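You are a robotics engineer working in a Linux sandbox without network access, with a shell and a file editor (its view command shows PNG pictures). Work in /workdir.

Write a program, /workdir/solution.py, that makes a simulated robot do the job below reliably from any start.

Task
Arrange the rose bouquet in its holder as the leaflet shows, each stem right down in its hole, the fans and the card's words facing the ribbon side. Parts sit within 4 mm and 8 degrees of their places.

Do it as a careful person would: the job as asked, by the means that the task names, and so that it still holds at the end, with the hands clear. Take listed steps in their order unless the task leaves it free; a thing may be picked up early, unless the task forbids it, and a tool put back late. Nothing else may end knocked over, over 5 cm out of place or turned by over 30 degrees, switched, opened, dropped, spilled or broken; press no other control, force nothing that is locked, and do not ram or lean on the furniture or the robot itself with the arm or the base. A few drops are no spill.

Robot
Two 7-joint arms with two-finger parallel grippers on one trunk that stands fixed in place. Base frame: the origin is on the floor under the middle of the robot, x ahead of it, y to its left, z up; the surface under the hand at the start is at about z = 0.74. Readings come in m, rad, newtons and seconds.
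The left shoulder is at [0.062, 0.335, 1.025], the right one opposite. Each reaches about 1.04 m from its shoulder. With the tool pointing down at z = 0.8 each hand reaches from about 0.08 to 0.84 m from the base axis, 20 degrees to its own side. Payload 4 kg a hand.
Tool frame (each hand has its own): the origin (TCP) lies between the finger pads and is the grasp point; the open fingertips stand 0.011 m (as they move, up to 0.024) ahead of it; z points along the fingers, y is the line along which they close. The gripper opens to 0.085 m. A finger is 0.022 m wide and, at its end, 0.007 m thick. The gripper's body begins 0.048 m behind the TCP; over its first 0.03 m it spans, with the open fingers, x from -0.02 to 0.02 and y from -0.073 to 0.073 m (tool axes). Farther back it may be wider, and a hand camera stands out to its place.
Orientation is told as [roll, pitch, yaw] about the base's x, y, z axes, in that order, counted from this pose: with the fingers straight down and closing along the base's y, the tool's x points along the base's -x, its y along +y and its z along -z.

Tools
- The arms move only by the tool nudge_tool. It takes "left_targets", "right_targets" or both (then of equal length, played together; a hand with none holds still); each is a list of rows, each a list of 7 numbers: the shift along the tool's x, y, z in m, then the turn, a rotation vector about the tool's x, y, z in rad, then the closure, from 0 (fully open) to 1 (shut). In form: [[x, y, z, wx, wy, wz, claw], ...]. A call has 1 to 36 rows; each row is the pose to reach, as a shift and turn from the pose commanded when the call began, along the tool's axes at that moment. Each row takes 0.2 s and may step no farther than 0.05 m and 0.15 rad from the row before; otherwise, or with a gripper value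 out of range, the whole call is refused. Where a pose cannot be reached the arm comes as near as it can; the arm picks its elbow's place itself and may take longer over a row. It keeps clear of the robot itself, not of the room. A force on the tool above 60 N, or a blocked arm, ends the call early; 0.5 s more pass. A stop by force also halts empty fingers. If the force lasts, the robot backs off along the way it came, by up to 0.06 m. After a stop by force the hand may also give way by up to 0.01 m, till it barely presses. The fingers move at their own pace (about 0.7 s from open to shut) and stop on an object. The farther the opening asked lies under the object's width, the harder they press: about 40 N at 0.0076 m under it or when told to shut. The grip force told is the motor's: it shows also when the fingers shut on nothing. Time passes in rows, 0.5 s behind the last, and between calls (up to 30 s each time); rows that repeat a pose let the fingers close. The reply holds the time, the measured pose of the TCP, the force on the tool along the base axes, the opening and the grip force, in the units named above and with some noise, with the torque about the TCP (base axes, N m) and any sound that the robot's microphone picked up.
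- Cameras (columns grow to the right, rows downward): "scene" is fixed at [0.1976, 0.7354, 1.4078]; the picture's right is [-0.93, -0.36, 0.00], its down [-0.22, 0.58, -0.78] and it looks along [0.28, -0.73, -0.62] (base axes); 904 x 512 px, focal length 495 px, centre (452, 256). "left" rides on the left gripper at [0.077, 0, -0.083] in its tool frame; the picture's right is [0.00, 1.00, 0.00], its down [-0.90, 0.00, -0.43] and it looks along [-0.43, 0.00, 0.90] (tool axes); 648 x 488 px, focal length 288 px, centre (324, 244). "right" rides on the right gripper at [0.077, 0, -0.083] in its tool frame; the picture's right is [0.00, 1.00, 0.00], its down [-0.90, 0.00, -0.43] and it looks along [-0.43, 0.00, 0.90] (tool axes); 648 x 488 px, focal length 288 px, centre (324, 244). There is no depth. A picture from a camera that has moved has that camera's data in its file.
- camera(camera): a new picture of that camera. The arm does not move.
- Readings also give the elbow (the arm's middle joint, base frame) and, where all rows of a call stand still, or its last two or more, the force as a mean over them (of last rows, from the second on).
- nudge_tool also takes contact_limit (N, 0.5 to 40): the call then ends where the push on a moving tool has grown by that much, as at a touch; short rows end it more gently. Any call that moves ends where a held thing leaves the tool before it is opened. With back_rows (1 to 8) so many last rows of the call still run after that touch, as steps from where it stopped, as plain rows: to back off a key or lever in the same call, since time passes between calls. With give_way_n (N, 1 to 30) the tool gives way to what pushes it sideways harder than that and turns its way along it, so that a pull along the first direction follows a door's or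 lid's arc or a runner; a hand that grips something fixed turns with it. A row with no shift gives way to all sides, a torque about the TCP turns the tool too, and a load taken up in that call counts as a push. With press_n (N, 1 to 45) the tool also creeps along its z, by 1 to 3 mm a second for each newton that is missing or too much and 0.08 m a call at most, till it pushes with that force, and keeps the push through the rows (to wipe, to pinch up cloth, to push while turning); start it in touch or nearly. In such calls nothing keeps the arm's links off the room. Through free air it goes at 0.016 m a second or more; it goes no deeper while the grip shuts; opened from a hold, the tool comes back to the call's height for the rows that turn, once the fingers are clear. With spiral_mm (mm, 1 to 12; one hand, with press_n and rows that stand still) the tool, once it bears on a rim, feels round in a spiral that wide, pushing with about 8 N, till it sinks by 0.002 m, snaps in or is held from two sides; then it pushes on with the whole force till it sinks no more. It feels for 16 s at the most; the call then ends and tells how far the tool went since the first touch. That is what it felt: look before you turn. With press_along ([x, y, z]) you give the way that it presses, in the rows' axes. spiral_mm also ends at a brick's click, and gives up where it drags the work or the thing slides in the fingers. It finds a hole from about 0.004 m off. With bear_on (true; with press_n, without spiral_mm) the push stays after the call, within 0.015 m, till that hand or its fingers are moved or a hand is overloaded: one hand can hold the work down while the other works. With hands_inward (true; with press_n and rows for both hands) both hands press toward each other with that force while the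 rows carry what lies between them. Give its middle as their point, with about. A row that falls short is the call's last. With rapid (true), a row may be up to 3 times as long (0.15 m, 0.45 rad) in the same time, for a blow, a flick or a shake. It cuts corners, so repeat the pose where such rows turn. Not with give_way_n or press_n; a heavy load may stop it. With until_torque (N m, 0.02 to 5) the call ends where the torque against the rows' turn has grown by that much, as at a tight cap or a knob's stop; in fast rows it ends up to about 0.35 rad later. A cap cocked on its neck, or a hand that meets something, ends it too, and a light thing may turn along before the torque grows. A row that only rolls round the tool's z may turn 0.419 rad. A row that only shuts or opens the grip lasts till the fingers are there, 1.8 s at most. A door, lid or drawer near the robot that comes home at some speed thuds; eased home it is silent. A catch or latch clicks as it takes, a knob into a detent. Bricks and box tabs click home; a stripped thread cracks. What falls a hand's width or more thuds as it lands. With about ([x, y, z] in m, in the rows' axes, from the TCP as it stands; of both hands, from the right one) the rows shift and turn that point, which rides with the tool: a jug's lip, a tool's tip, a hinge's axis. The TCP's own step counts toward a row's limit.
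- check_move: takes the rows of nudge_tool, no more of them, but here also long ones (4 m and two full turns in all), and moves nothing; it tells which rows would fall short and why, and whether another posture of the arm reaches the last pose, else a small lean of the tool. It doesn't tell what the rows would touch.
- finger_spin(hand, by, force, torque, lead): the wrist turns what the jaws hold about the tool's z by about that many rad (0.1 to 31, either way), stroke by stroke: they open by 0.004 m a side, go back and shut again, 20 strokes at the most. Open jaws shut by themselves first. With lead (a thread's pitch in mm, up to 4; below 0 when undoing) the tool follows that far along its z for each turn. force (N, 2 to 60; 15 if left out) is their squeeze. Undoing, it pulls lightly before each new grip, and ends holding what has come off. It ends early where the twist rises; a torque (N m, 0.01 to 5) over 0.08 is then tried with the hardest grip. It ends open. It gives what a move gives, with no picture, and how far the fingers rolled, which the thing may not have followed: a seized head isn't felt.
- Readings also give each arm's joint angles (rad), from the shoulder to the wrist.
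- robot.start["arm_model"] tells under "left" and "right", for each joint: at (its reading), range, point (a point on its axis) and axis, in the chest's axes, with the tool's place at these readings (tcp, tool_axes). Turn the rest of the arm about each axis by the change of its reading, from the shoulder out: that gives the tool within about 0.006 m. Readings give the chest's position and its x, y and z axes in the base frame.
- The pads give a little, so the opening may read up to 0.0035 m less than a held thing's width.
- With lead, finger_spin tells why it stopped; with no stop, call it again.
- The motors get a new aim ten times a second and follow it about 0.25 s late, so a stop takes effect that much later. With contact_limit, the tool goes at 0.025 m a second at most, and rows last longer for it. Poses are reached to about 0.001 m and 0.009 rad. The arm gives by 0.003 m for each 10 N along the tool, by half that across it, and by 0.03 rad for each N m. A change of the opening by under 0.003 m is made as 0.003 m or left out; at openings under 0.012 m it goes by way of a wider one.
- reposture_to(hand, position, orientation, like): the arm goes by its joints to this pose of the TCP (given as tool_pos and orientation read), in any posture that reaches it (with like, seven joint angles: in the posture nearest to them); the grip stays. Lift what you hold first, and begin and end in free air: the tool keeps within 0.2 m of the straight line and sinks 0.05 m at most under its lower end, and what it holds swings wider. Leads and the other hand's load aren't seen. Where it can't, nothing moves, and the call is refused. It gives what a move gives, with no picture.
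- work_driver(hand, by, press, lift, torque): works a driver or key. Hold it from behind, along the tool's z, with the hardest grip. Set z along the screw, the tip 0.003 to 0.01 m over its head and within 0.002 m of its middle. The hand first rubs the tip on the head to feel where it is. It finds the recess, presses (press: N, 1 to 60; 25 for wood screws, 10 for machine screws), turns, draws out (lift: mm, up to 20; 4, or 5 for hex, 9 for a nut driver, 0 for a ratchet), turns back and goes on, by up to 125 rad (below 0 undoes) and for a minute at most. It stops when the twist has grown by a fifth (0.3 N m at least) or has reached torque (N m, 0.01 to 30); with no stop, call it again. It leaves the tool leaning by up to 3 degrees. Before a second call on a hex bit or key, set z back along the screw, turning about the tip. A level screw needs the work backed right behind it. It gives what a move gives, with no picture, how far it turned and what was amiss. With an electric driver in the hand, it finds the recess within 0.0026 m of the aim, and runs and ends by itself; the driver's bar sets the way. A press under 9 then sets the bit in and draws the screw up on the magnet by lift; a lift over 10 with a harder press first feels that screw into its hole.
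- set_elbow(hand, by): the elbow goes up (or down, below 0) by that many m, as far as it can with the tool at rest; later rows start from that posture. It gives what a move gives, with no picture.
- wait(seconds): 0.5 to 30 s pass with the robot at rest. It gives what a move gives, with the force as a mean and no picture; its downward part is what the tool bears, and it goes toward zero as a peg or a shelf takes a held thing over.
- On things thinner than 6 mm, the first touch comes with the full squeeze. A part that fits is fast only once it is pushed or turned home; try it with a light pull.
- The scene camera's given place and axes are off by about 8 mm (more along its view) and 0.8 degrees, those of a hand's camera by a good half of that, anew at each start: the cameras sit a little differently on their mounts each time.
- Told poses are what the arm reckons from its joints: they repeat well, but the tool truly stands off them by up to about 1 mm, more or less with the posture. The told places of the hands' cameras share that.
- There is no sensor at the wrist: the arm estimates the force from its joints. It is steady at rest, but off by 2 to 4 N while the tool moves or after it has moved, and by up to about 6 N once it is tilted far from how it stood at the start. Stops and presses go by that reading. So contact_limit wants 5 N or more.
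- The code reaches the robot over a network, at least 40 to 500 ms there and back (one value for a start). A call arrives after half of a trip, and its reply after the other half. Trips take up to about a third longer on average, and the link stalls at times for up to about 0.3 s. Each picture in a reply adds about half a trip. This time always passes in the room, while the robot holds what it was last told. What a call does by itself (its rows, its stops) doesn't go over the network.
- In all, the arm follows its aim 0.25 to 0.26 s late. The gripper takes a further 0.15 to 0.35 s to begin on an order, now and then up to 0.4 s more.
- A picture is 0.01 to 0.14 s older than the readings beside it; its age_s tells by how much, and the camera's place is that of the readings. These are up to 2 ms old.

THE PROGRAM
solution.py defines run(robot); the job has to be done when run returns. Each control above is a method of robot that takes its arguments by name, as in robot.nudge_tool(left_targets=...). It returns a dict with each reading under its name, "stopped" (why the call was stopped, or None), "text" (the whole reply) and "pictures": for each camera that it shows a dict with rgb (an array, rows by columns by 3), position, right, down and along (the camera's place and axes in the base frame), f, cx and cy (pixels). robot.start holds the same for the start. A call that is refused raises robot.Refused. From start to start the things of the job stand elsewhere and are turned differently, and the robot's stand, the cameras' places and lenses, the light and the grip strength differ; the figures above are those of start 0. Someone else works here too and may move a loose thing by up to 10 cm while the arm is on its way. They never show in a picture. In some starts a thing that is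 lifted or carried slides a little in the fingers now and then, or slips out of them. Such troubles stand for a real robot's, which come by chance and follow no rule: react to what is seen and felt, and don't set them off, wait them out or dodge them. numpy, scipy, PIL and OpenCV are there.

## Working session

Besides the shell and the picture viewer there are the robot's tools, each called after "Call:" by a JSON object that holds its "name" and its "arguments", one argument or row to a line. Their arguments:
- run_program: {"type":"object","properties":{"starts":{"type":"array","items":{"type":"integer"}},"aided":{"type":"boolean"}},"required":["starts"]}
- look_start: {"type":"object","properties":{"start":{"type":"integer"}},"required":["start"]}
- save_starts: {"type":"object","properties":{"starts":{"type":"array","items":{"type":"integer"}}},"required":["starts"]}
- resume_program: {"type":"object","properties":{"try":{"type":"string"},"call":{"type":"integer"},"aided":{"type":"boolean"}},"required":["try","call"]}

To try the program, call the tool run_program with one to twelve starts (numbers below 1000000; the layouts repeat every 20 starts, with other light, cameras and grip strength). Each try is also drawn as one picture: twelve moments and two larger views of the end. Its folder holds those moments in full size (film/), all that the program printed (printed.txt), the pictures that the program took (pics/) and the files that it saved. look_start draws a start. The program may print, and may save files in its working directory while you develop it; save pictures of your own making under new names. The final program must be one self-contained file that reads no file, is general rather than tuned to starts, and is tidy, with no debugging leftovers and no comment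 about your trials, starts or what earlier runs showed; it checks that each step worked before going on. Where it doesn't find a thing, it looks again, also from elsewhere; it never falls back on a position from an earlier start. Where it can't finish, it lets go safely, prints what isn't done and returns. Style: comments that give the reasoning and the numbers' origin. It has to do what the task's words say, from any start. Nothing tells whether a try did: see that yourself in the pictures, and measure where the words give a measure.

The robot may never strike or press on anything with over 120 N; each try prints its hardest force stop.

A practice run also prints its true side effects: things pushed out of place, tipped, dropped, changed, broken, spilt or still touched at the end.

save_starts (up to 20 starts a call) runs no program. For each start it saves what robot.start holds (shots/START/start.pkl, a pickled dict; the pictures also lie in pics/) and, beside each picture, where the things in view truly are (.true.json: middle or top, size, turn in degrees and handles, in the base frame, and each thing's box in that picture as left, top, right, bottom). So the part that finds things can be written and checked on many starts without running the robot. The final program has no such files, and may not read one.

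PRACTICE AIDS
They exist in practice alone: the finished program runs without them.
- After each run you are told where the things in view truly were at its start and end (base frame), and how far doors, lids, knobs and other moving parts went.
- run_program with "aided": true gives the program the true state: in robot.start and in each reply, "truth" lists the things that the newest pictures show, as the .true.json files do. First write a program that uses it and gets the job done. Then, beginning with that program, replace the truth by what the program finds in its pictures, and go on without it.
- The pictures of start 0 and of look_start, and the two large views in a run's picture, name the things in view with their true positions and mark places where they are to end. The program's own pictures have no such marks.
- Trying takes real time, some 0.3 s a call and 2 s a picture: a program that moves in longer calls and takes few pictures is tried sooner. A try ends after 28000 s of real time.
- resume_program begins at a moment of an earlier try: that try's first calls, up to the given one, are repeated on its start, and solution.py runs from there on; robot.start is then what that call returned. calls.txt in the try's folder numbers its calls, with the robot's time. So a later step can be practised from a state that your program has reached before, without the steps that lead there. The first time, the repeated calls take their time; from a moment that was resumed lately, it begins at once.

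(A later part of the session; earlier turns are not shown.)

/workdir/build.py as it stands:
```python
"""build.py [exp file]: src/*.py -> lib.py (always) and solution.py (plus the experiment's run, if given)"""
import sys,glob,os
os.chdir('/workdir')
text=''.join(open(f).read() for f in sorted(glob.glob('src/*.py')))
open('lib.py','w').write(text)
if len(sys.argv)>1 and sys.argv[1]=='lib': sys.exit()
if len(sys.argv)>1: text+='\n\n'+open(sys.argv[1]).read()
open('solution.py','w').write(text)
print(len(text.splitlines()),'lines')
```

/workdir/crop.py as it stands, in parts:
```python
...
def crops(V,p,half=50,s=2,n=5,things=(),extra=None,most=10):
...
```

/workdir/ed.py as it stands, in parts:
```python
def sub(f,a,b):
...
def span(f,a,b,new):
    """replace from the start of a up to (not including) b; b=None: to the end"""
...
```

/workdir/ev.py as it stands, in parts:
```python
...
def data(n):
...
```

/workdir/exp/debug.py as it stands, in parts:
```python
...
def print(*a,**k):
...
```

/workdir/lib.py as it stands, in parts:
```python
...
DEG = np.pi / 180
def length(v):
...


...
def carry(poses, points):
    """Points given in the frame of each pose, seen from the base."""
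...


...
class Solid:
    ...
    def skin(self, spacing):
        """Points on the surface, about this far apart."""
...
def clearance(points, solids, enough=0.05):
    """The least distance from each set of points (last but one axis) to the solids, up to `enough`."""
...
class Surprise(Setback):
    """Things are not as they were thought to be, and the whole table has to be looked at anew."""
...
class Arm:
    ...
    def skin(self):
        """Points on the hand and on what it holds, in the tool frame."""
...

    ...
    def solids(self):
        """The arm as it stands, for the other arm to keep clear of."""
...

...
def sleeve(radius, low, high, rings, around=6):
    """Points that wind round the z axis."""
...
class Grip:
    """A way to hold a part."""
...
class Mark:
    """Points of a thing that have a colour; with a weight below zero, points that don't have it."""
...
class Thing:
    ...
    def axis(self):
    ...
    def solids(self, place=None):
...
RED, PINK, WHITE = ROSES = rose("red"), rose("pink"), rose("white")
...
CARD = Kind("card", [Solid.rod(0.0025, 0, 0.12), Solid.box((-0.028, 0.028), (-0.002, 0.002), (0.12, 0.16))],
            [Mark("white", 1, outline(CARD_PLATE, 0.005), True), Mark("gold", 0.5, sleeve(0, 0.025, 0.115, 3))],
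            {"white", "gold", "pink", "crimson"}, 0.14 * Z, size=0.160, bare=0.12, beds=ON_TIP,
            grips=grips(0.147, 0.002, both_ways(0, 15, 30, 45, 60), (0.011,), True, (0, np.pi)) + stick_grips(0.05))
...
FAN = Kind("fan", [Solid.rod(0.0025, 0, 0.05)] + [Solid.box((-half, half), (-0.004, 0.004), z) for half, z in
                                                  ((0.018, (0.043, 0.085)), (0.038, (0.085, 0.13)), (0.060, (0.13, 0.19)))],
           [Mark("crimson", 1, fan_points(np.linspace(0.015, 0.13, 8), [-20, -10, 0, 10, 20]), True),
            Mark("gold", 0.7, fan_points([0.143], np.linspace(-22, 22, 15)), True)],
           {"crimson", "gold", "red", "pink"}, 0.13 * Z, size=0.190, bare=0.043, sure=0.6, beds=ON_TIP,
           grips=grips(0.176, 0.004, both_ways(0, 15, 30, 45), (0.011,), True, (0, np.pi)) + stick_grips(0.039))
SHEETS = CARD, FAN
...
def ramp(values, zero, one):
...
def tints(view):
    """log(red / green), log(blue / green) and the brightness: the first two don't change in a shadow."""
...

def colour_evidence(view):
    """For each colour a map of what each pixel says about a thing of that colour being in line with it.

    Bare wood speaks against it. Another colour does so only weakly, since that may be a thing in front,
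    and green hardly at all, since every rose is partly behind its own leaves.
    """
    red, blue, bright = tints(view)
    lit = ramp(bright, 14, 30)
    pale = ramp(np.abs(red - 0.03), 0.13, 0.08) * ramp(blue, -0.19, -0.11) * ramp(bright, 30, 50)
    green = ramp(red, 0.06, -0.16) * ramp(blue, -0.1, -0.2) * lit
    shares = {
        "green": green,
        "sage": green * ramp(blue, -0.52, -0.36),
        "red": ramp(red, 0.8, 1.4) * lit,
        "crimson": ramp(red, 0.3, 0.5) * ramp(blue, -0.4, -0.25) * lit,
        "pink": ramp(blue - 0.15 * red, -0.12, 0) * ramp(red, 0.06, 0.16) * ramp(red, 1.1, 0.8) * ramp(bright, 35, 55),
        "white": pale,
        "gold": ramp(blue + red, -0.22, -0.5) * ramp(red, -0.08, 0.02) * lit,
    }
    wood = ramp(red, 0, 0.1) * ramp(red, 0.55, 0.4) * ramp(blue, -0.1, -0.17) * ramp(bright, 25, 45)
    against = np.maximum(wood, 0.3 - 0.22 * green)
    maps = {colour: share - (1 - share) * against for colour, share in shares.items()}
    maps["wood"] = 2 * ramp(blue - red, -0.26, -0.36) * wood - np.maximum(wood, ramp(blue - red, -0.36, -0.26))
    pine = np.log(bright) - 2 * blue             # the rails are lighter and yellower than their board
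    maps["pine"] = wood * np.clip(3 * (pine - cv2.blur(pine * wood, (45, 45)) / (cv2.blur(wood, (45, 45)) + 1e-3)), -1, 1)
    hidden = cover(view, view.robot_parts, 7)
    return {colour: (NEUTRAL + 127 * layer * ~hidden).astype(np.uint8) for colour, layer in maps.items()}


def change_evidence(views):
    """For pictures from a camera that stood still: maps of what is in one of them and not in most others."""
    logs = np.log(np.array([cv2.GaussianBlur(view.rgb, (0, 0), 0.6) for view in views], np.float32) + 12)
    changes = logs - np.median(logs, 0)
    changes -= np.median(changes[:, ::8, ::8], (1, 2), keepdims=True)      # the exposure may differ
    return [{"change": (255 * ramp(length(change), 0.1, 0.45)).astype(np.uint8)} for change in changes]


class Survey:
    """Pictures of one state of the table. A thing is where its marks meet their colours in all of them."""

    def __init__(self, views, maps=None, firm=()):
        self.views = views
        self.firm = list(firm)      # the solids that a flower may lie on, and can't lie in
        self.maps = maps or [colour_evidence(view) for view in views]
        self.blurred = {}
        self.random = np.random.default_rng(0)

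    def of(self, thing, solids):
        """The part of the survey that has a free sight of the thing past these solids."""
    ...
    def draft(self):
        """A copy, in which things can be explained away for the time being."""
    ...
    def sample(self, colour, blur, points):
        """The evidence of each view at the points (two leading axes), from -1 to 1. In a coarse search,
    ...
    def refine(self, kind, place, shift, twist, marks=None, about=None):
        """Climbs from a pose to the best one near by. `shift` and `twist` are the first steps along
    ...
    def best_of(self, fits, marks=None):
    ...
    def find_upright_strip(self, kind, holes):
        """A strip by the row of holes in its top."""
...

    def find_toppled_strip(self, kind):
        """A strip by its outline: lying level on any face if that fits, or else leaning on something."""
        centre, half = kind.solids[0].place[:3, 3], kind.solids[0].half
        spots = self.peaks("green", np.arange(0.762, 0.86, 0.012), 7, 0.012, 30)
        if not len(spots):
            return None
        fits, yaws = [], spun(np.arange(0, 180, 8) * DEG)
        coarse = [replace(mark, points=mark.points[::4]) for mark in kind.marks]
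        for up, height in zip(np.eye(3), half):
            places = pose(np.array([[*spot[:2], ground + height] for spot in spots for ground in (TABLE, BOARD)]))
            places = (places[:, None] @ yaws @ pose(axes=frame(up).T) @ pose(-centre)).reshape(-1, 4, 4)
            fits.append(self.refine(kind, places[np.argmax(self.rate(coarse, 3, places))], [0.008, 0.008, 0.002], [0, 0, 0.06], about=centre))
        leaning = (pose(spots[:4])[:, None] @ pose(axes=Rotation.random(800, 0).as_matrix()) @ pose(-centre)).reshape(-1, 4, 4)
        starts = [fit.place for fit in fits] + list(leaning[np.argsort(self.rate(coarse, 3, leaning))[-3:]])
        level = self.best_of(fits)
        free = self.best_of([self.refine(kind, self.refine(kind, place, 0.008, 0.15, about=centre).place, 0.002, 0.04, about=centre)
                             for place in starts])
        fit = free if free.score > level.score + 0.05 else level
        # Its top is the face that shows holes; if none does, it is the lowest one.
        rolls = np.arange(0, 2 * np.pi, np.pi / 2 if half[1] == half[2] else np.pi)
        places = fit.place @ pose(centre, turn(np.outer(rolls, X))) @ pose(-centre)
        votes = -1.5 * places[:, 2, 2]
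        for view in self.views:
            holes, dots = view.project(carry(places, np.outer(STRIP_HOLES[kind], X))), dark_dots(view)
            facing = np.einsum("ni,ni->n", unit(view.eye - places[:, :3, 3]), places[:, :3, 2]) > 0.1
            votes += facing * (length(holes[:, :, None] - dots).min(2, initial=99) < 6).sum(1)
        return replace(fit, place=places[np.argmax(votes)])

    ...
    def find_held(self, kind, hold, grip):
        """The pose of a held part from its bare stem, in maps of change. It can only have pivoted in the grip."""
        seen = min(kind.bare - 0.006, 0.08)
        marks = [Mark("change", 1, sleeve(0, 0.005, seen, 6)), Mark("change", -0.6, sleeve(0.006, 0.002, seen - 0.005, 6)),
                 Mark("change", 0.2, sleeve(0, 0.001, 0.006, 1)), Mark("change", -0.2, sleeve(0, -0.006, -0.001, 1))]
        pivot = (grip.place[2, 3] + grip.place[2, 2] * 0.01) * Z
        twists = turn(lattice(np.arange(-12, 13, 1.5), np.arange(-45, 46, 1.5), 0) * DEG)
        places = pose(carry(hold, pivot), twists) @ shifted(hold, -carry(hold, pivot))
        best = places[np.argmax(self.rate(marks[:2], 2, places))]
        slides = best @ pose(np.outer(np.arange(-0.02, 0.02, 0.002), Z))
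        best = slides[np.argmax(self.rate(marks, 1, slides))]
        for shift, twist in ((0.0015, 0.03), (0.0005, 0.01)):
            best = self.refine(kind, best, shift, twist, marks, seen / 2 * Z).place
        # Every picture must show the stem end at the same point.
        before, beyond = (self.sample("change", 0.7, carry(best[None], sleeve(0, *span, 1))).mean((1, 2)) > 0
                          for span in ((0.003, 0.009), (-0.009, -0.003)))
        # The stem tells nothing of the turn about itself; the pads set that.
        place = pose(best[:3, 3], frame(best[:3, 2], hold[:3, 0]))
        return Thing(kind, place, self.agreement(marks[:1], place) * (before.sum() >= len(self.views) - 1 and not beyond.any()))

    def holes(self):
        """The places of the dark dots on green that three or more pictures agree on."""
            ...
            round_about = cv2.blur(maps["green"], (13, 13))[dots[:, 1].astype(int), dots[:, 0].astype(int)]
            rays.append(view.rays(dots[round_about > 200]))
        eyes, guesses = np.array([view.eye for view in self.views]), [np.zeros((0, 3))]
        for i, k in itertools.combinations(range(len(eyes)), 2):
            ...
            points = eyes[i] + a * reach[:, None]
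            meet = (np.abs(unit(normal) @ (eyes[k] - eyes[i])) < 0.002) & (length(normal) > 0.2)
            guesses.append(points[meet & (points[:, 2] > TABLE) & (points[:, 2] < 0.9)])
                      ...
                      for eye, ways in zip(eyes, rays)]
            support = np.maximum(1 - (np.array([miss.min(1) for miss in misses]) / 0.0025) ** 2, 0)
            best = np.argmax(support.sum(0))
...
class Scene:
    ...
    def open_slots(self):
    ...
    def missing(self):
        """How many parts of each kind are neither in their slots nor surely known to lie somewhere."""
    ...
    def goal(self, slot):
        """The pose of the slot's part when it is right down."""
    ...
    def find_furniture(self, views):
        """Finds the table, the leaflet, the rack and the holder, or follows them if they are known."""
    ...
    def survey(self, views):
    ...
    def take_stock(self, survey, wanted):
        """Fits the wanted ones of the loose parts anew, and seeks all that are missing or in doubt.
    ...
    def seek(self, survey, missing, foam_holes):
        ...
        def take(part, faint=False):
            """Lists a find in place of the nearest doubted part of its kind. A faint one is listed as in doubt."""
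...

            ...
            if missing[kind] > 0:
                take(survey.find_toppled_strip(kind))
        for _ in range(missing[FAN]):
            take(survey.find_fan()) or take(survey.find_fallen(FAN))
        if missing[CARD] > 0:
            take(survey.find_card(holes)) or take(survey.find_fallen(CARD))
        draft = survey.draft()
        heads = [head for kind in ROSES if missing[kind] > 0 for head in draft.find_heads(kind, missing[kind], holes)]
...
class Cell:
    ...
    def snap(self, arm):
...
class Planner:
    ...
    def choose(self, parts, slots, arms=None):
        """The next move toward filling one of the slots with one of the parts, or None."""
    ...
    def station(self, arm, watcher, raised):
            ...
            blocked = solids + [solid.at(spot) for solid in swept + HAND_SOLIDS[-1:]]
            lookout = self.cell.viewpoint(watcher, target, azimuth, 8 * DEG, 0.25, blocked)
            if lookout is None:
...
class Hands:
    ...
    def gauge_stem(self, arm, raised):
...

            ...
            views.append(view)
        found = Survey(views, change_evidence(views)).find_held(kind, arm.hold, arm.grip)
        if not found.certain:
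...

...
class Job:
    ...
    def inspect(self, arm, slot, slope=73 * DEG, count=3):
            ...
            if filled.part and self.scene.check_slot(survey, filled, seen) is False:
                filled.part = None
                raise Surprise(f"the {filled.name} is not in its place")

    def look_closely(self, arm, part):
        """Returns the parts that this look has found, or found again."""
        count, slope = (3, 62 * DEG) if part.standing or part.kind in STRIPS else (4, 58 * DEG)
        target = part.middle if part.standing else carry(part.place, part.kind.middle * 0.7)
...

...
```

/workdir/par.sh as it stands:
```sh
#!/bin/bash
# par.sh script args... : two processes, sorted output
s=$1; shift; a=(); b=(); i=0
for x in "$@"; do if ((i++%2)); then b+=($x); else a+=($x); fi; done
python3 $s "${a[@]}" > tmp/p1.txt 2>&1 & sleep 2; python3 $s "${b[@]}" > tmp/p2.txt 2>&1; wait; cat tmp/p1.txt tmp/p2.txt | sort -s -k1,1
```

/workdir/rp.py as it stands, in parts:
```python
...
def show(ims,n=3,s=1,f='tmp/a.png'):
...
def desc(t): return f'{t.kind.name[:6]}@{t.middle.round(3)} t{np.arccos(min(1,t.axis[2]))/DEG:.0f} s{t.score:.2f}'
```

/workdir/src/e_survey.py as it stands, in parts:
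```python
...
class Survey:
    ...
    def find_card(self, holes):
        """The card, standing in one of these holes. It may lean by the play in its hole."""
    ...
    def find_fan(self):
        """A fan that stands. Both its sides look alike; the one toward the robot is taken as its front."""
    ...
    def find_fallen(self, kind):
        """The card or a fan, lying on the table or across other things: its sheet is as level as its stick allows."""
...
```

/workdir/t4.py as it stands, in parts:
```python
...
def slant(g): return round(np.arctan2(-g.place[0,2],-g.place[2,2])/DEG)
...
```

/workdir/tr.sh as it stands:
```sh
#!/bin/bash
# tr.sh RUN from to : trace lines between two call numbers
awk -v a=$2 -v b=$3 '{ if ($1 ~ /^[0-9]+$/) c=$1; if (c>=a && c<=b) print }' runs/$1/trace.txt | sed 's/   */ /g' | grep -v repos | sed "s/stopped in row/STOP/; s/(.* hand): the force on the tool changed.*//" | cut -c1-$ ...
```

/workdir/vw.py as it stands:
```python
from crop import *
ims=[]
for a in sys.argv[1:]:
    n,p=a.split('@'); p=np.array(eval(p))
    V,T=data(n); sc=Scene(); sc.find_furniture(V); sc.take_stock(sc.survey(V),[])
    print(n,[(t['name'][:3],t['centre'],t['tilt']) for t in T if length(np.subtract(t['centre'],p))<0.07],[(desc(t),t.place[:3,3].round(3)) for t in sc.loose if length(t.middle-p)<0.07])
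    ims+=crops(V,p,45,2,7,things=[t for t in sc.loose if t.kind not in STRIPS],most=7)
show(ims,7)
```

```bash
cd /workdir && python3 - <<'EOF'
from ed import *
sub('e','(eyes[k] - eyes[i])) < 0.002)','(eyes[k] - eyes[i])) < 0.003)')
sub('e','''for miss in misses]) / 0.0025) ** 2, 0)''','''for miss in misses]) / 0.004) ** 2, 0)''')
sub('j','''(3, 62 * DEG) if part.standing or part.kind in STRIPS else (4, 58 * DEG)''','''(3, 62 * DEG) if part.standing else (4, 60 * DEG)''')
sub('e','''        free = self.best_of([self.refine(kind, self.refine(kind, place, 0.008, 0.15, about=centre).place, 0.002, 0.04, about=centre)
                             for place in starts])
        fit = free if free.score > level.score + 0.05 else level
''','''        free = [self.refine(kind, self.refine(kind, place, 0.008, 0.15, about=centre).place, 0.002, 0.04, about=centre) for place in starts]
        free = self.best_of([fit for fit in free if clearance(fit.solids()[0].skin(0.02)[None], self.firm)[0] > -0.006])
        fit = free if free and free.score > level.score + 0.05 else level
''')
EOF
python3 build.py lib; cat > c2.py <<'EOF'
from crop import *
for name in sys.argv[1:]:
  r=Run(name)
  for l in r.all('stock'):
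    cell=r.cell(l); sc=cell.scene
    if not any(s.kind in STRIPS for s in sc.open_slots()) or l['call']>240 and '102' in name: continue
    V=r.of(l); S=sc.survey(V); H=S.holes(); out=[]
    for kind in STRIPS[::-1]:
        if sc.slots[STRIPS.index(kind)].part: continue
        t=S.find_upright_strip(kind,H)
        if t: H=H[clearance(H[:,None],t.solids())>0.006]
        tr=[x for x in r.truth if kind.name.split()[0] in x['name'].split()[0]]
        out.append(f"{kind.name[0]}:"+(f"{((carry(t.place,-kind.size/2*Z)-tr[-1]['centre'])*1e3).round(1)}{t.score:.2f}" if t and tr else '-'))
    print(name,l['call'],len(V),len(H),*out,flush=True)
EOF
./par.sh c2.py 021_start100 021_start101 021_start102 021_start103 021_start104 021_start105 | sort | tr -s ' '
```

```text
021_start100 127 20 0 t:[ 0.3 -0.4 -0.5]0.89 m:[ 0.4 0. -0.5]0.94 l:[-0.4 -0.5 -0.8]0.92
021_start100 148 3 1 t:- m:[ 0.7 0.1 -1.2]0.89 l:[ 0. -0.4 -1.1]0.91
021_start100 193 3 0 t:[ 0.6 -0.3 -1.4]0.89 m:[ 0.5 0.1 -1.2]0.91
021_start100 236 3 0 t:[ 0.4 -0.3 -1.4]0.90
021_start100 66 20 0 t:[ 0.4 -0.5 -1.4]0.89 m:[ 0.3 -0.1 -1.3]0.93 l:[-0.3 -0.5 -1.2]0.94
021_start101 131 3 0 t:[-0.2 0.8 -1.1]0.89 m:[-0.1 0.9 -1.2]0.87
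021_start101 176 3 0 t:[-0.2 0.8 -1.2]0.90
021_start101 67 20 0 t:[-0.2 1. -0.6]0.91 m:[ 0. 1.1 -0.6]0.94 l:[-0.8 1.2 -0.6]0.94
021_start101 86 3 1 t:- m:[ 0.2 0.9 -0.9]0.88 l:[-0.7 1. -0.9]0.87
021_start102 126 3 1 t:- m:- l:[ 1.4 -0.3 0.1]0.90
021_start102 148 3 2 t:- m:- l:-
021_start102 213 20 0 t:[0.8 0.6 0.7]0.87 m:[ 1.2 -0.4 -0.2]0.92 l:[ 0.7 -0. -0.7]0.92
021_start102 232 3 0 t:- m:[ 1.5 -0.6 0.4]0.87 l:[ 0.9 -0.1 -0.1]0.90
021_start102 66 20 0 t:[ 0.9 -0.1 -0.1]0.85 m:[ 0.8 0. -0.5]0.92 l:[ 0.7 0.1 -1.1]0.94
021_start102 85 3 0 t:- m:[ 1.1 -0.4 1. ]0.88 l:[ 1.1 -0.1 0.5]0.90
021_start102 95 3 0 t:[ 0.7 -1. 0.4]0.88 m:[ 0.5 -0.8 -0.1]0.90 l:[ 0.5 -0.6 -0.4]0.90
021_start103 132 3 0 t:[ 1.1 1.1 -0.6]0.89 m:[ 1.1 0.4 -0.6]0.90
021_start103 183 3 0 t:[ 1. 1.1 -1. ]0.90
021_start103 66 20 0 t:[ 1.2 1.3 -0.3]0.91 m:[ 1.2 0.6 -0.4]0.93 l:[ 1.3 1. -0.5]0.94
021_start103 85 3 0 t:- m:[ 1.2 0.6 -1.1]0.87 l:[ 1. 0.9 -1.3]0.90
021_start104 133 3 0 t:[-0.2 0.5 -1.4]0.89 m:[-0.3 0.3 -1.4]0.90
021_start104 177 3 0 t:[-0.4 0.3 -1. ]0.90
021_start104 67 20 0 t:[-0.6 0.8 -0.3]0.84 m:[-0.3 0.5 -0.3]0.90 l:[-0. 1.2 -0.1]0.94
021_start104 87 3 0 t:- m:[ 0.3 0. -1.2]0.88 l:[ 0.3 0.8 -1.2]0.91
021_start105 131 3 0 t:- m:[ 1.1 -1.3 0.1]0.91
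021_start105 178 3 1 t:-
021_start105 66 20 0 t:[ 0.9 -0.9 0.3]0.78 m:[ 0.9 -1.4 -0.5]0.88 l:[ 0.8 -1.8 -0.8]0.91
021_start105 85 3 1 t:- m:- l:[ 0.8 -1.3 -0.1]0.91
```

```bash
cd /workdir && python3 - <<'EOF'
from ed import *
sub('e','''    def find_toppled_strip(self, kind):
        """A strip by its outline: lying level on any face if that fits, or else leaning on something."""''','''    def find_toppled_strip(self, kind, known):
        """A strip by its outline: near a known pose or level on any face if that fits, or else leaning on something."""''')
sub('e','''        fit = free if free and free.score > level.score + 0.05 else level
''','''        kept = self.best_of([self.refine(kind, place, 0.001, 0.01, about=centre) for place in known])
        fit = max([(fit.score + odds, fit) for fit, odds in ((kept, 0.05), (level, 0), (free, -0.05)) if fit], key=lambda pair: pair[0])[1]
''')
sub('f','''                take(survey.find_toppled_strip(kind))''','''                take(survey.find_toppled_strip(kind, [part.place for part in self.loose if part.kind is kind]))''')
EOF
python3 build.py lib; ./tr.sh 021_start101 2100 2156 150 | grep -vE "nudge \[|follow|> choose|> take" | tail -22; python3 - <<'EOF'
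from crop import *
r=Run('021_start101'); ims=[]
for c in (2143,2156):
    l=r.get('gauge',c); V=r.of(l)
    for v,t in zip(V,l['told']): v.told=t
    ims+=crops(V,carry(l['hold'],0.03*Z),70,2,4,things=[Thing(FAN,l['found'])])
    S=Survey(V,change_evidence(V)); print([S.sample("change", 0.7, carry(l['found'][None], sleeve(0, *span, 1))).mean((1, 2)).round(2) for span in ((0.003, 0.009), (-0.009, -0.003))],(l['grip']@l['found'])[:3,3])
show(ims,4)
EOF
```

```text
2108 3577.7 < measure_holes holde@[ 0.53 -0.078 0.775] t0 s0.61 err[-2. -0.1 0. ] tt0 15:[-1.4 0.9] [0.1s]
2108 3577.7 > look_closely right fan@[0.616 0.14 0.843] t3 s0.91
2117 3587.2 < take_stock 2 loose
 fan@[0.605 0.256 0.843] t2 s0.65
 fan@[0.614 0.14 0.843] t4 s0.76 [0.1s]
2117 3587.2 < choose right fan@[0.614 0.14 0.843] t4 s0.76 slant 15 w0.004 cost 0.7 -> fan in socket 1 [0.4s]
2117 3587.2 > pick fan [0.6085 0.1328 0.9367]
2124 3596.4 < still_there True 0.00 fan@[0.614 0.14 0.843] t4 s0.76 [0.0s]
2125 3600.1 r nudge 6.0 [0.6066 0.1294 0.9479] F [0.9 0. 0. ] w16.0 g0 
2126 3602.3 r nudge 6.0 [0.609 0.1326 0.9368] F [ 0.1 -0.8 1.3] w16.0 g0 
2129 3608.8 > gauge_stem 
2143 3634.2 < find_held 0.00 pics [2137, 2139, 2141, 2143] [0.1s]
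2143 3634.2 ! SETBACK gauge_stem the stem of the fan is not to be seen in the hand
2143 3634.2 PRINT Setback: the stem of the fan is not to be seen in the hand
2143 3634.2 > gauge_stem 
2156 3650.9 < find_held 0.93 pics [2150, 2152, 2154, 2156] [0.1s]
2156 3650.9 < gauge_stem tip [ 1.6 4.2 41.3] tilt [ -2.4 -21.5] fan@[ 0.411 -0.339 1.035] t28 s0.00 [0.6s]
2156 3650.9 PRINT Setback: the fan in socket 1 can't be set in as it is held
[array([ 0.62,  0.86,  0.5 , -0.97], dtype=float32), array([-0.7 , -0.34,  0.44, -1.01], dtype=float32)] [-0.0002  0.0012  0.0238]
[array([0.88, 0.88, 1.  , 1.  ], dtype=float32), array([-1.01, -1.01, -0.99, -0.9 ], dtype=float32)] [0.0016 0.0042 0.0413]
```

View /workdir/tmp/a.png

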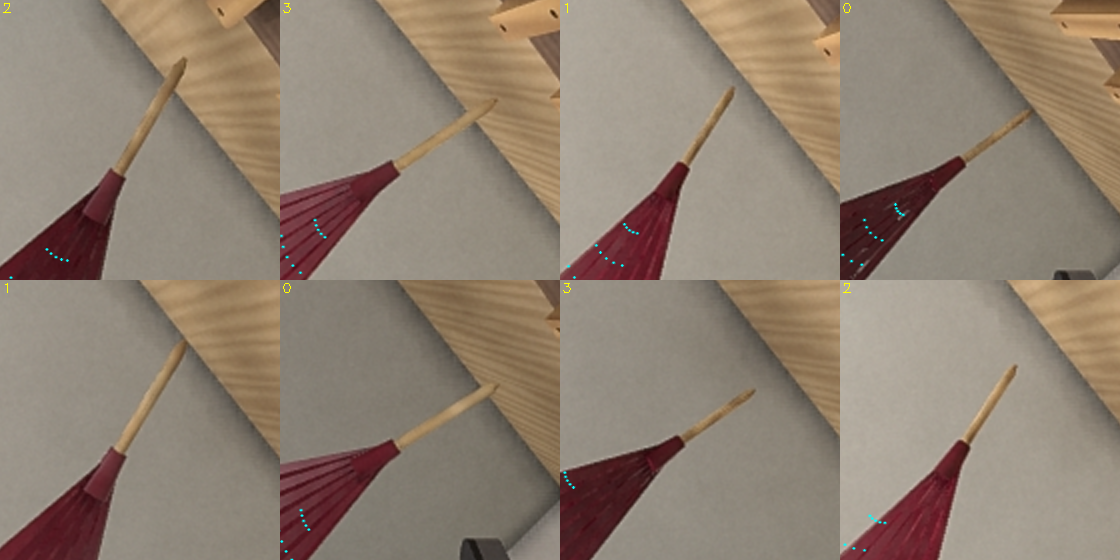

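```bash
cd /workdir && python3 - <<'EOF'
from ed import *
sub('e','''def colour_evidence(view):
    """For each colour''','''def crimson_share(red, blue, bright):
    return ramp(red, 0.3, 0.5) * ramp(blue, -0.4, -0.25) * ramp(bright, 14, 30)


def colour_evidence(view):
    """For each colour''')
sub('e','''"crimson": ramp(red, 0.3, 0.5) * ramp(blue, -0.4, -0.25) * lit,''','''"crimson": crimson_share(red, blue, bright),''')
sub('e','''    """For pictures from a camera that stood still: maps of what is in one of them and not in most others."""''',
'''    """For pictures from a camera that stood still: maps of what is in one of them and not in most others.
    What is crimson is kept apart, since the narrow end of a fan's leaf would pass for its stick."""''')
sub('e','''    return [{"change": (255 * ramp(length(change), 0.1, 0.45)).astype(np.uint8)} for change in changes]''',
'''    leaves = [crimson_share(*tints(view)) for view in views]
    return [{"change": (255 * ramp(length(change), 0.1, 0.45) * (1 - leaf)).astype(np.uint8), "crimson": (255 * leaf).astype(np.uint8)}
            for change, leaf in zip(changes, leaves)]''')
sub('e','''        pivot = (grip.place[2, 3]''','''        if kind is FAN:
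            marks += [Mark("crimson", 0.5, sleeve(0, 0.044, 0.054, 2)), Mark("crimson", -0.5, sleeve(0, 0.032, 0.042, 2))]
        pivot = (grip.place[2, 3]''')
sub('h','azimuth, 8 * DEG, 0.25, blocked)','azimuth, 2 * DEG, 0.25, blocked)')
EOF
python3 build.py lib; cat > c3.py <<'EOF'
from crop import *
for name in sys.argv[1:]:
  r=Run(name); out=[]
  for l in r.all('gauge'):
    V=r.of(l); kind=KINDS[l['kind']]
    for v,t in zip(V,l['told']): v.told=t
    f=Survey(V,change_evidence(V)).find_held(kind,l['hold'],Grip(l['grip'],0,0,True))
    d=length(f.place[:3,3]-l['found'][:3,3])*1e3
    if kind is FAN or d>1 or not f.certain: print(name,l['call'],kind.name,round(f.score,2),round(d,1),((l['grip']@f.place)[:3,3]*1e3).round(1),((l['grip']@f.place)[:2,2]/DEG).round(1))
    out.append(d)
  print(name,len(out),np.median(out).round(2))
EOF
./par.sh c3.py 021_start101 021_start103 021_start104 021_start105 019_start31 | sort
```

```text
019_start31 1314 eucalyptus sprig -0.0 0.3 [ -1.8 -11.4   5.4] [1.5 6.4]
019_start31 1326 eucalyptus sprig -0.0 18.9 [ -1.5 -11.2   4.8] [1.9 1.2]
019_start31 1446 fan 0.93 1.4 [-0.4  1.3 -0.1] [-0.  -0.6]
019_start31 15 0.07
021_start101 20 0.0
021_start101 2143 fan 0.2 23.6 [1.7 1.2 0.2] [-0.2 -1.4]
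021_start101 2156 fan 0.14 41.3 [3.3 1.  0.1] [-1.9 -0. ]
021_start101 367 white rose 0.93 1.1 [-1.9 -2.1 -5.5] [2.7 1.1]
021_start103 18 0.0
021_start103 313 white rose 0.93 1.1 [ 0.5 -0.1 -1.9] [ 0.2 -0.2]
021_start103 476 pink rose 0.93 1.5 [-2.   2.1 -3.7] [ 2.5 -1.3]
021_start104 1559 fan 0.92 0.1 [0.3 0.2 1. ] [-0.5 -0.2]
021_start104 18 0.0
021_start105 18 0.0
021_start105 462 red rose 0.93 1.3 [ 1.9 -4.2  1.9] [-0.9  2.3]
021_start105 592 white rose 0.93 1.0 [ 1.3 -1.1  3.3] [-0.1  0.4]
```

```bash
cd /workdir && python3 - <<'EOF'
from ed import *
span('e','''    leaves = [crimson_share''','''

class Survey''','''    maps = []
    for view, change in zip(views, length(changes)):
        # An edge is where the change is half of what it is next to it, whether that is much or little.
        share, leaf = ramp(change / np.maximum(cv2.dilate(change, np.ones((5, 5))), 0.3), 0.25, 0.75), crimson_share(*tints(view))
        maps.append({"change": (255 * share * (1 - leaf)).astype(np.uint8), "crimson": (255 * leaf).astype(np.uint8)})
    return maps
''')
sub('c3.py','''    out.append(d)''','''    out.append(d); tr=V[-1].snap['truth']; side=V[-1].snap['side']; T=V[-1].snap['tools']['left' if side=='right' else 'right']
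    if kind is not FAN:
        for pl,E in ((f.place,A),(l['found'],B)):
            c=carry(T@pl,kind.size/2*Z); t=min(tr,key=lambda t:length(c-t['centre'])+0.0001*-t['n']); e=(c-t['centre'])*1e3
            if length(e)<6: E.append(e)''')
sub('c3.py','out=[]','out=[]; A=[]; B=[]')
sub('c3.py','np.median(out).round(2))','np.median(out).round(2),np.mean(A,0).round(1),np.std(A,0).round(1),"old",np.mean(B,0).round(1),np.std(B,0).round(1))')
EOF
python3 build.py lib; ./par.sh c3.py 021_start101 021_start103 021_start104 021_start105 019_start31 021_start100| sort
```

```text
019_start31 1062 eucalyptus sprig 0.0 2.5 [ 0.  17.3  1.8] [ 1.  -6.1]
019_start31 1314 eucalyptus sprig -0.0 19.9 [ 13.8 -14.   17.2] [-4.2  5.2]
019_start31 1326 eucalyptus sprig -0.0 24.6 [ 17.4 -12.1  20.3] [-6.5  6.4]
019_start31 1446 fan 0.82 1.8 [-0.3  1.6  0.2] [-0.2 -1.1]
019_start31 15 0.95 [-0.1 -0.2  0.9] [1.  0.7 0.7] old [-0.2 -0.1  0.3] [0.6 0.5 0.5]
019_start31 381 white rose 0.0 1.1 [1.  0.4 2. ] [-0.  -0.4]
019_start31 435 red rose 0.0 1.3 [1.3 1.3 1.1] [-0.6 -1. ]
019_start31 574 white rose 0.0 1.2 [ 1.1  1.8 -0.3] [ 1.6 -1.1]
021_start100 304 pink rose 0.92 2.1 [-0.6 -1.7  0.1] [1.1 1.2]
021_start100 423 white rose 0.93 2.0 [-0.9 -1.4  1.1] [1.1 1. ]
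021_start100 7 0.97 [0.  0.1 0.1] [0.7 0.5 0.7] old [-0.  -0.2 -1. ] [0.3 0.4 0.6]
021_start101 1132 red rose 0.93 1.1 [-0.4 -1.7 -2.2] [1.9 0. ]
021_start101 1612 eucalyptus sprig 0.9 1.0 [-5.2 -0.6  0.7] [-0.1 -0.2]
021_start101 1731 eucalyptus sprig 0.9 1.2 [-4.8 -3.2  0.1] [0.2 1.5]
021_start101 20 1.14 [-0.1 -0.3  0.1] [0.7 0.7 0.9] old [-0.2 -0.2 -0.7] [0.5 0.6 0.4]
021_start101 2143 fan 0.43 23.8 [2.  1.3 0.1] [ 0.1 -1.6]
021_start101 2156 fan 0.74 41.4 [3.2 0.9 0.1] [-1.4 -0.8]
021_start101 247 pink rose 0.9 1.5 [0.3 0.4 0.2] [-0.4 -1.2]
021_start101 304 pink rose 0.8 1.1 [ 3.8 -0.6 -1.6] [-3.6  0.4]
021_start101 367 white rose 0.91 3.1 [-1.3 -2.5 -3.2] [2.  1.7]
021_start101 427 red rose 0.91 1.0 [2.1 2.3 0.5] [-0.7 -1.6]
021_start101 484 red rose 0.93 1.1 [0.2 1.3 0.6] [-0.5 -0.7]
021_start101 572 white rose 0.9 1.5 [-0.3  0.4 -1.2] [-1.3 -0.1]
021_start101 665 white rose 0.88 1.9 [-0.9 -0.7 -1.3] [1.  0.2]
021_start101 799 red rose 0.9 1.6 [-0.8 -1.5 -2.7] [0.4 1. ]
021_start101 832 red rose 0.9 1.1 [-1.1 -0.9 -2.6] [0.5 0.9]
021_start101 983 red rose 0.91 1.6 [ 1.6 -0.7 -2.6] [-0.7  0.4]
021_start103 1282 red rose 0.93 1.2 [-1.5 -0.2 -2.1] [ 1.  -0.1]
021_start103 1318 red rose 0.93 1.0 [ 1.1 -0.4 -1.3] [-1.  -0.4]
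021_start103 1357 red rose 0.93 1.4 [ 0.8 -0.7  1.1] [-1.2  0.2]
021_start103 1449 red rose 0.92 1.3 [-2.3 -2.1 -1. ] [1.4 1.2]
021_start103 18 0.84 [ 0.1 -0.6 -0.8] [0.5 0.7 0.5] old [-0.2 -0.6 -1.4] [0.6 0.6 0.5]
021_start103 313 white rose 0.92 1.7 [ 0.9 -0.7 -1.3] [-0.6  0.7]
021_start103 476 pink rose 0.91 1.8 [-2.   2.1 -3.5] [ 2.7 -1.8]
021_start104 1559 fan 0.84 0.4 [0.2 0.2 1.3] [-0.5 -0.2]
021_start104 18 0.83 [-0.   0.1  0. ] [0.8 0.9 0.7] old [-0.4 -0.2 -0.5] [0.6 0.3 0.7]
021_start104 249 pink rose 0.82 1.1 [-1.4 -2.5 -0.3] [0.  1.7]
021_start104 400 pink rose 0.9 1.4 [-0.7 -2.3 -2.7] [3.  0.9]
021_start104 856 red rose 0.91 1.5 [-0.7  2.  -2.6] [-0.9  0.8]
021_start104 949 red rose 0.88 1.5 [-0.5  2.1 -2.9] [ 1.1 -1.3]
021_start105 1010 red rose 0.93 1.2 [ 2.1  0.9 -0.4] [-0.1 -0.6]
021_start105 1039 red rose 0.92 1.0 [ 2.2  1.2 -0.1] [-0.1 -0.6]
021_start105 18 0.91 [-1.4  0.2  2.3] [1.  1.  0.7] old [-1.1  0.4  1.8] [1.  0.7 0.7]
021_start105 462 red rose 0.92 1.8 [ 1.9 -4.4  2.4] [-1.   2.7]
021_start105 592 white rose 0.93 1.5 [ 1.6 -1.2  3.7] [-0.5  0.6]
021_start105 879 red rose 0.93 1.3 [ 0.  -0.7  0. ] [-0.2  0.3]
021_start105 908 red rose 0.93 1.3 [ 0.1 -0.6  0.3] [-0.3  0.6]
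```

```bash
cd /workdir && python3 - <<'EOF'
from ed import *
span('e','''    maps = []
    for view, change in zip(views, length(changes)):''','''

class Survey''','''    leaves = [crimson_share(*tints(view)) for view in views]
    return [{"change": (255 * ramp(change / contrast, 0.22, 1) * (1 - leaf)).astype(np.uint8), "crimson": (255 * leaf).astype(np.uint8)}
            for change, leaf in zip(length(changes), leaves)]
''')
sub('e','def change_evidence(views):','def change_evidence(views, contrast):')
sub('i','''        found = Survey(views, change_evidence(views)).find_held''','''        contrast = 0.27 if kind is FAN else 0.45      # a fan's stick is of pale wood
        found = Survey(views, change_evidence(views, contrast)).find_held''')
sub('c3.py','change_evidence(V)','change_evidence(V,0.27 if kind is FAN else 0.45)')
EOF
python3 build.py exp/debug.py; ./par.sh c3.py 021_start101 021_start104 019_start31 | sort; ./tr.sh 021_start104 1520 1570 170 | grep -vE "follow|> choose|> take"| tail -18
```

```text
2472 lines
019_start31 1314 eucalyptus sprig -0.0 0.2 [ -1.8 -11.4   5.2] [1.2 6.8]
019_start31 1326 eucalyptus sprig -0.0 16.7 [ -1.1 -13.3   5.3] [1.5 3.8]
019_start31 1446 fan 0.93 1.4 [-0.1  1.7 -0.2] [-0.4 -1.3]
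019_start31 15 0.08 [-0.1 -0.1  0.3] [0.6 0.5 0.5] old [-0.2 -0.1  0.3] [0.6 0.5 0.5]
021_start101 20 0.11 [-0.1 -0.3 -0.6] [0.5 0.6 0.5] old [-0.2 -0.2 -0.7] [0.5 0.6 0.4]
021_start101 2143 fan 0.8 23.9 [2.2 0.7 0.1] [-0.2 -1.1]
021_start101 2156 fan 0.87 41.5 [ 2.8 -0.   0. ] [-0.6  0.4]
021_start101 367 white rose 0.93 1.1 [-1.9 -2.  -5.4] [2.8 0.8]
021_start104 1559 fan 0.93 0.1 [0.3 0.2 0.8] [-0.5 -0.2]
021_start104 18 0.08 [-0.3 -0.3 -0.5] [0.6 0.3 0.6] old [-0.4 -0.2 -0.5] [0.6 0.3 0.7]
1535 2940.0 < choose left fan@[0.549 0.156 0.843] t3 s0.87 slant 0 w0.004 cost 0.4 -> fan in socket 2 [0.3s]
1535 2940.0 > pick fan [0.5452 0.1539 0.9374]
1536 2943.0 l nudge [0.563 0.1675 1.0417] F [-1.3 0.8 0.4] w16.0 g0 
1540 2949.2 < still_there True 0.00 fan@[0.549 0.156 0.843] t3 s0.87 [0.0s]
1541 2953.1 l nudge 6.0 [0.5442 0.1538 0.9491] F [-0.1 0.8 0.3] w16.0 g0 
1542 2955.4 l nudge 6.0 [0.5456 0.1537 0.9377] F [-1. -0.9 0. ] w16.0 g0 
1544 2958.7 l nudge [0.5453 0.1538 0.9377] F [-2.2 -1.3 0.3] w4.0 g28 
1545 2962.7 > gauge_stem 
1559 2986.5 < find_held 0.92 pics [1553, 1555, 1557, 1559] [0.1s]
1559 2986.5 < gauge_stem tip [0.3 0.2 0.9] tilt [-0.6 -0.2] fan@[0.445 0.15 0.966] t0 s0.00 [1.0s]
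1559 2986.5 > seat fan in socket 2 goal [ 0.3466 -0.1707 0.78 ]
1563 2993.3 l nudge [0.4446 0.0973 1.0928] F [ 0.2 -0.4 -1.7] w0.0 g24 STOP 7 (left hand): the held thing left the tool; the comman
1563 2993.3 ! SETBACK seat the left arm was stopped on its way: STOP 7 (left hand): the held thing left the tool; the commanded pose is now the measured one
1563 2993.3 PRINT Setback: the left arm was stopped on its way: STOP 7 (left hand): the held thing left the tool; the commanded pose is now the measured one
1564 2994.6 l wait [0.4446 0.0972 1.0928] F [ 0. -0.2 -0.6] w0.0 g25 
1565 2995.9 l wait [0.4446 0.0972 1.0928] F [ 0.1 -0.2 -0.6] w0.0 g25 
1566 2997.2 l wait [0.4446 0.0972 1.0928] F [-0.1 -0.2 -0.7] w0.0 g25 
1566 2997.2 > survey_table 
```

```bash
cd /workdir && ./tr.sh 021_start104 1566 1790 170 | grep -vE "follow|> choose|> take|nudge"| head -30; python3 - <<'EOF'
from crop import *
r=Run('021_start104'); l=r.get('stock',1600); cell=r.cell(l); sc=cell.scene; V=r.of(l)
sc.take_stock(sc.survey(V),list(sc.loose)); print([desc(p) for p in sc.loose])
p=[p for p in sc.loose if not p.standing][0]
show(crops(V,p.middle,90,1,6,things=[p],most=6),6)
EOF
```

```text
1566 2997.2 l wait [0.4446 0.0972 1.0928] F [-0.1 -0.2 -0.7] w0.0 g25 
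1566 2997.2 > survey_table 
1627 3069.8 < take_stock 2 loose
 fan@[0.524 0.268 0.843] t1 s0.89
 NEW fan@[ 0.321 -0.048 0.845] t20 s0.63 [1.2s]
1627 3069.8 < choose left fan@[0.524 0.268 0.843] t1 s0.89 slant 0 w0.004 cost 0.4 -> fan in socket 2 [0.4s]
1627 3069.8 > inspect left
1638 3089.6 < measure_holes holde@[ 0.388 -0.08 0.775] t0 s0.56 err[0.4 1. 0. ] tt0 15:[-0. 0.] 16:[0. 0.] [0.1s]
1638 3089.6 ! SETBACK inspect the pink rose in hole 1 of the front row is not in its place
1638 3089.6 PRINT Setback: the pink rose in hole 1 of the front row is not in its place
1638 3089.6 > survey_table 
1704 3175.9 < take_stock 2 loose
 fan@[0.523 0.269 0.843] t2 s0.90
 NEW fan@[0.517 0.106 0.752] t93 s0.96 [3.1s]
1704 3175.9 < choose left fan@[0.523 0.269 0.843] t2 s0.90 slant 0 w0.004 cost 0.4 -> fan in socket 2 [0.4s]
1704 3175.9 > inspect left
1714 3197.1 < measure_holes holde@[ 0.388 -0.08 0.775] t0 s0.56 err[0.2 1. 0. ] tt0 15:[0.1 0. ] 16:[-0.1 0. ] [0.1s]
1714 3197.1 ! SETBACK inspect the pink rose in hole 1 of the front row is not in its place
1714 3197.1 PRINT Setback: the pink rose in hole 1 of the front row is not in its place
1714 3197.1 > survey_table 
1778 3276.3 < take_stock 2 loose
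 fan@[0.522 0.269 0.843] t2 s0.91
 fan@[0.517 0.106 0.753] t94 s0.97 [0.9s]
1778 3276.3 < choose left fan@[0.522 0.269 0.843] t2 s0.91 slant 0 w0.004 cost 0.4 -> fan in socket 2 [0.3s]
1778 3276.3 > inspect left
1789 3295.1 < measure_holes holde@[ 0.388 -0.08 0.775] t0 s0.56 err[0.2 0.8 0. ] tt0 15:[ 0. -0.] 16:[-0. -0.] [0.1s]
1789 3295.1 ! SETBACK inspect the pink rose in hole 1 of the front row is not in its place
1789 3295.1 PRINT Setback: the pink rose in hole 1 of the front row is not in its place
['fan@[0.523 0.269 0.878] t1 s0.89', 'fan@[ 0.326 -0.059  0.878] t20 s0.63']Traceback (most recent call last):
  File "<stdin>", line 4, in <module>
IndexError: list index out of range
```

View /workdir/tmp/a.png

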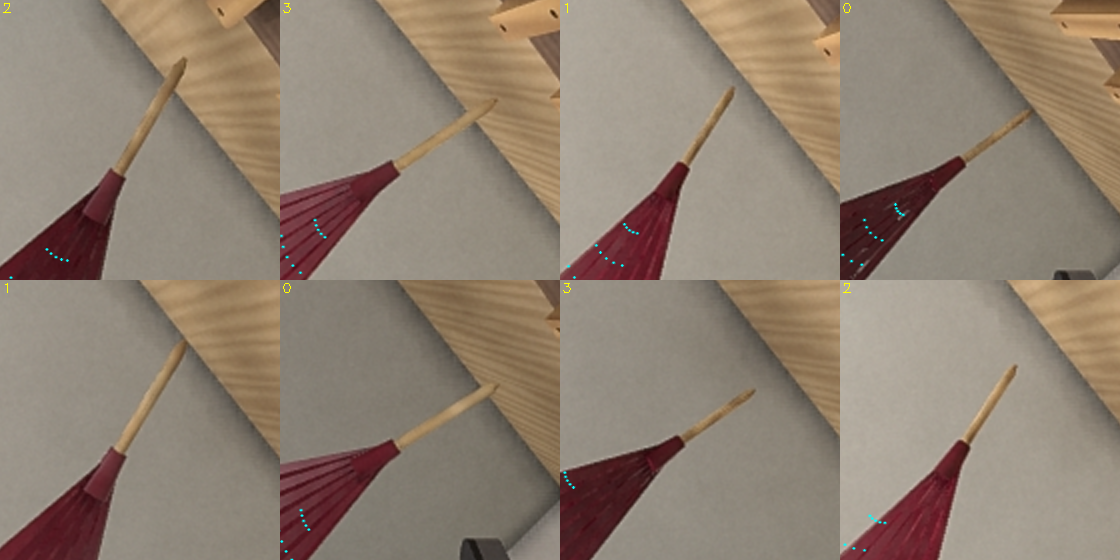

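```bash
cd /workdir && python3 - <<'EOF'
from ed import *
sub('f','''        for _ in range(missing[FAN]):
            take(survey.find_fan()) or take(survey.find_fallen(FAN))
        if missing[CARD] > 0:
            take(survey.find_card(holes)) or take(survey.find_fallen(CARD))
''','''        for kind in [FAN] * missing[FAN] + [CARD] * missing[CARD]:
            upright = survey.find_fan() if kind is FAN else survey.find_card(holes)
            upright = upright if upright and upright.axis[2] > np.cos(10 * DEG) else None
            take(upright if upright and upright.score > 0.75 else survey.best_of([upright, survey.find_fallen(kind)]))
''')
sub('j','''                filled.part = None
                raise Surprise(f"the {filled.name} is not in its place")''','''                self.scene.loose.append(replace(filled.part, score=0))
                filled.part = None
                raise Surprise(f"the {filled.name} is not to be seen in its place")''')
EOF
sed -n '/def best_of/,/^$/p' src/e_survey.py; python3 build.py lib; ./par.sh ev.py 10 11 12 13 14 15 16 17 18 19 20 21 22 23 24 25 26 27 28 29 2>&1 | sort | cut -c1-200
```

```text
    def best_of(self, fits, marks=None):
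        if not fits:
            return None
        ratings = self.rate(marks or fits[0].kind.marks, 1, np.array([fit.place for fit in fits]))
        # What is seen often gathers many votes even if it only half fits, so the score counts too.
        return fits[np.argmax([max(rating, 0.01) * fit.score * abs(fit.score) for rating, fit in zip(ratings, fits)])]

10  17
11  MISSING ['red rose', 'red rose'][[0.662, -0.116, 0.756], [0.649, -0.145, 0.759]] 17
12  17
13 euc79:6/1/0.90 16
14 whi85:6/0/0.70 euc92:5/1/0.82 17
15 whi85:5/-2/0.84 euc92:7/2/0.80 18
16  18
17 red180:2/-0/0.46 euc92:5/0/0.95 **euc92:32/24/0.90@[,0.74,-0.08,,0.77] 17
18 red13:6/4/0.80 17
19 hol0:2/0/0.39 tal0:7/0/0.94 med0:7/0/0.89 low0:7/0/0.90 red101:6/-1/0.87 pin84:6/-1/0.73 whi89:5/1/0.90 **euc87:16/3/0.84@[,0.75,-0.11,,0.74] 17
20 whi180:2/-2/0.40 20
21 whi87:5/-2/0.95 21
22  22
23 hol0:0/0/0.43 20
24  21
25  20
26 euc92:7/2/0.92 20
27 hol0:1/0/0.47 red105:5/-3/0.76 19
28 red148:8/1/0.68 19
29 low10:3/-8/0.81 euc92:6/1/0.93 21
```

```bash
cd /workdir && python3 - <<'EOF'
from ed import *
sub('e','''    def best_of(self, fits, marks=None):
''','''    def best_of(self, fits, marks=None):
        fits = [fit for fit in fits if fit]
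''')
sub('f','''            upright = upright if upright and upright.axis[2] > np.cos(10 * DEG) else None
''','''            upright = upright if upright and upright.axis[2] > np.cos(10 * DEG) else None      # no hole has more play
''')
EOF
python3 build.py lib; python3 vw.py 11@0.655,-0.13,0.757 | cut -c1-600; python3 - <<'EOF'
from crop import *
V,T=data('11'); sc=Scene(); sc.find_furniture(V); sc.take_stock(sc.survey(V),[])
print([(desc(t),t.standing) for t in sc.loose if t.kind in ROSES+SHEETS])
EOF
```

```text
11 [('sho', [0.662, -0.116, 0.756], 85), ('sho', [0.649, -0.145, 0.759], 88)] [('fan@[ 0.636 -0.105  0.755] t95 s0.77', array([ 0.585, -0.224,  0.766]))]
[('fan@[0.525 0.355 0.878] t3 s0.93', True), ('fan@[ 0.636 -0.105  0.755] t95 s0.77', False), ('card@[ 0.523 -0.259  0.888] t4 s0.96', True), ('red ro@[ 0.378 -0.258  0.842] t1 s0.95', True), ('pink r@[ 0.301 -0.179  0.842] t1 s0.90', True), ('pink r@[ 0.298 -0.096  0.842] t3 s0.79', True), ('white @[ 0.378 -0.179  0.842] t1 s0.78', True), ('white @[ 0.376 -0.097  0.842] t2 s0.55', True), ('white @[ 0.3   -0.257  0.842] t1 s0.81', True), ('red ro@[ 0.465 -0.039  0.765] t104 s0.88', False)]
```

```bash
cd /workdir && python3 - <<'EOF'
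from ed import *
span('f','''            upright = upright if upright and upright.axis''','''        draft = survey.draft()''','''            # One that lies is sought only when the roses are known, some of which could pass for it.
            plain = upright and upright.score > 0.75 or any(missing[other] > 0 for other in ROSES)
            take(upright if plain else survey.best_of([upright, survey.find_fallen(kind)]))
''')
EOF
python3 build.py lib; python3 - <<'EOF'
from crop import *
for n in ('11',):
    V,T=data(n); sc=Scene(); sc.find_furniture(V); sc.take_stock(sc.survey(V),[])
    print([(desc(t),t.standing) for t in sc.loose if t.kind in SHEETS], sc.missing())
r=Run('021_start104'); l=r.get('stock',1600); cell=r.cell(l); sc=cell.scene; V=r.of(l)
sc.slots[3].part=Thing(PINK,sc.goal(sc.slots[3]),1,True)
sc.take_stock(sc.survey(V),list(sc.loose)); print([desc(p) for p in sc.loose])
p=[p for p in sc.loose if not p.standing][0]
show(crops(V,p.middle,90,1,6,things=[p],most=6),6)
sc.loose=[p]; pl=Planner(cell); plan=pl.choose([p],[s for s in sc.open_slots()]); print(plan.arm.side,slant(plan.grip),plan.cost,plan.slot and plan.slot.name)
EOF
python3 build.py exp/debug.py
```

```text
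[('fan@[0.525 0.355 0.878] t3 s0.93', True), ('fan@[0.513 0.471 0.878] t3 s0.75', True), ('card@[ 0.523 -0.259  0.888] t4 s0.96', True)] Counter()
['fan@[0.523 0.269 0.878] t1 s0.89', 'fan@[0.547 0.088 0.75 ] t93 s0.97']
left 0 3.2671314326350895 fan in the rack
2475 lines
```

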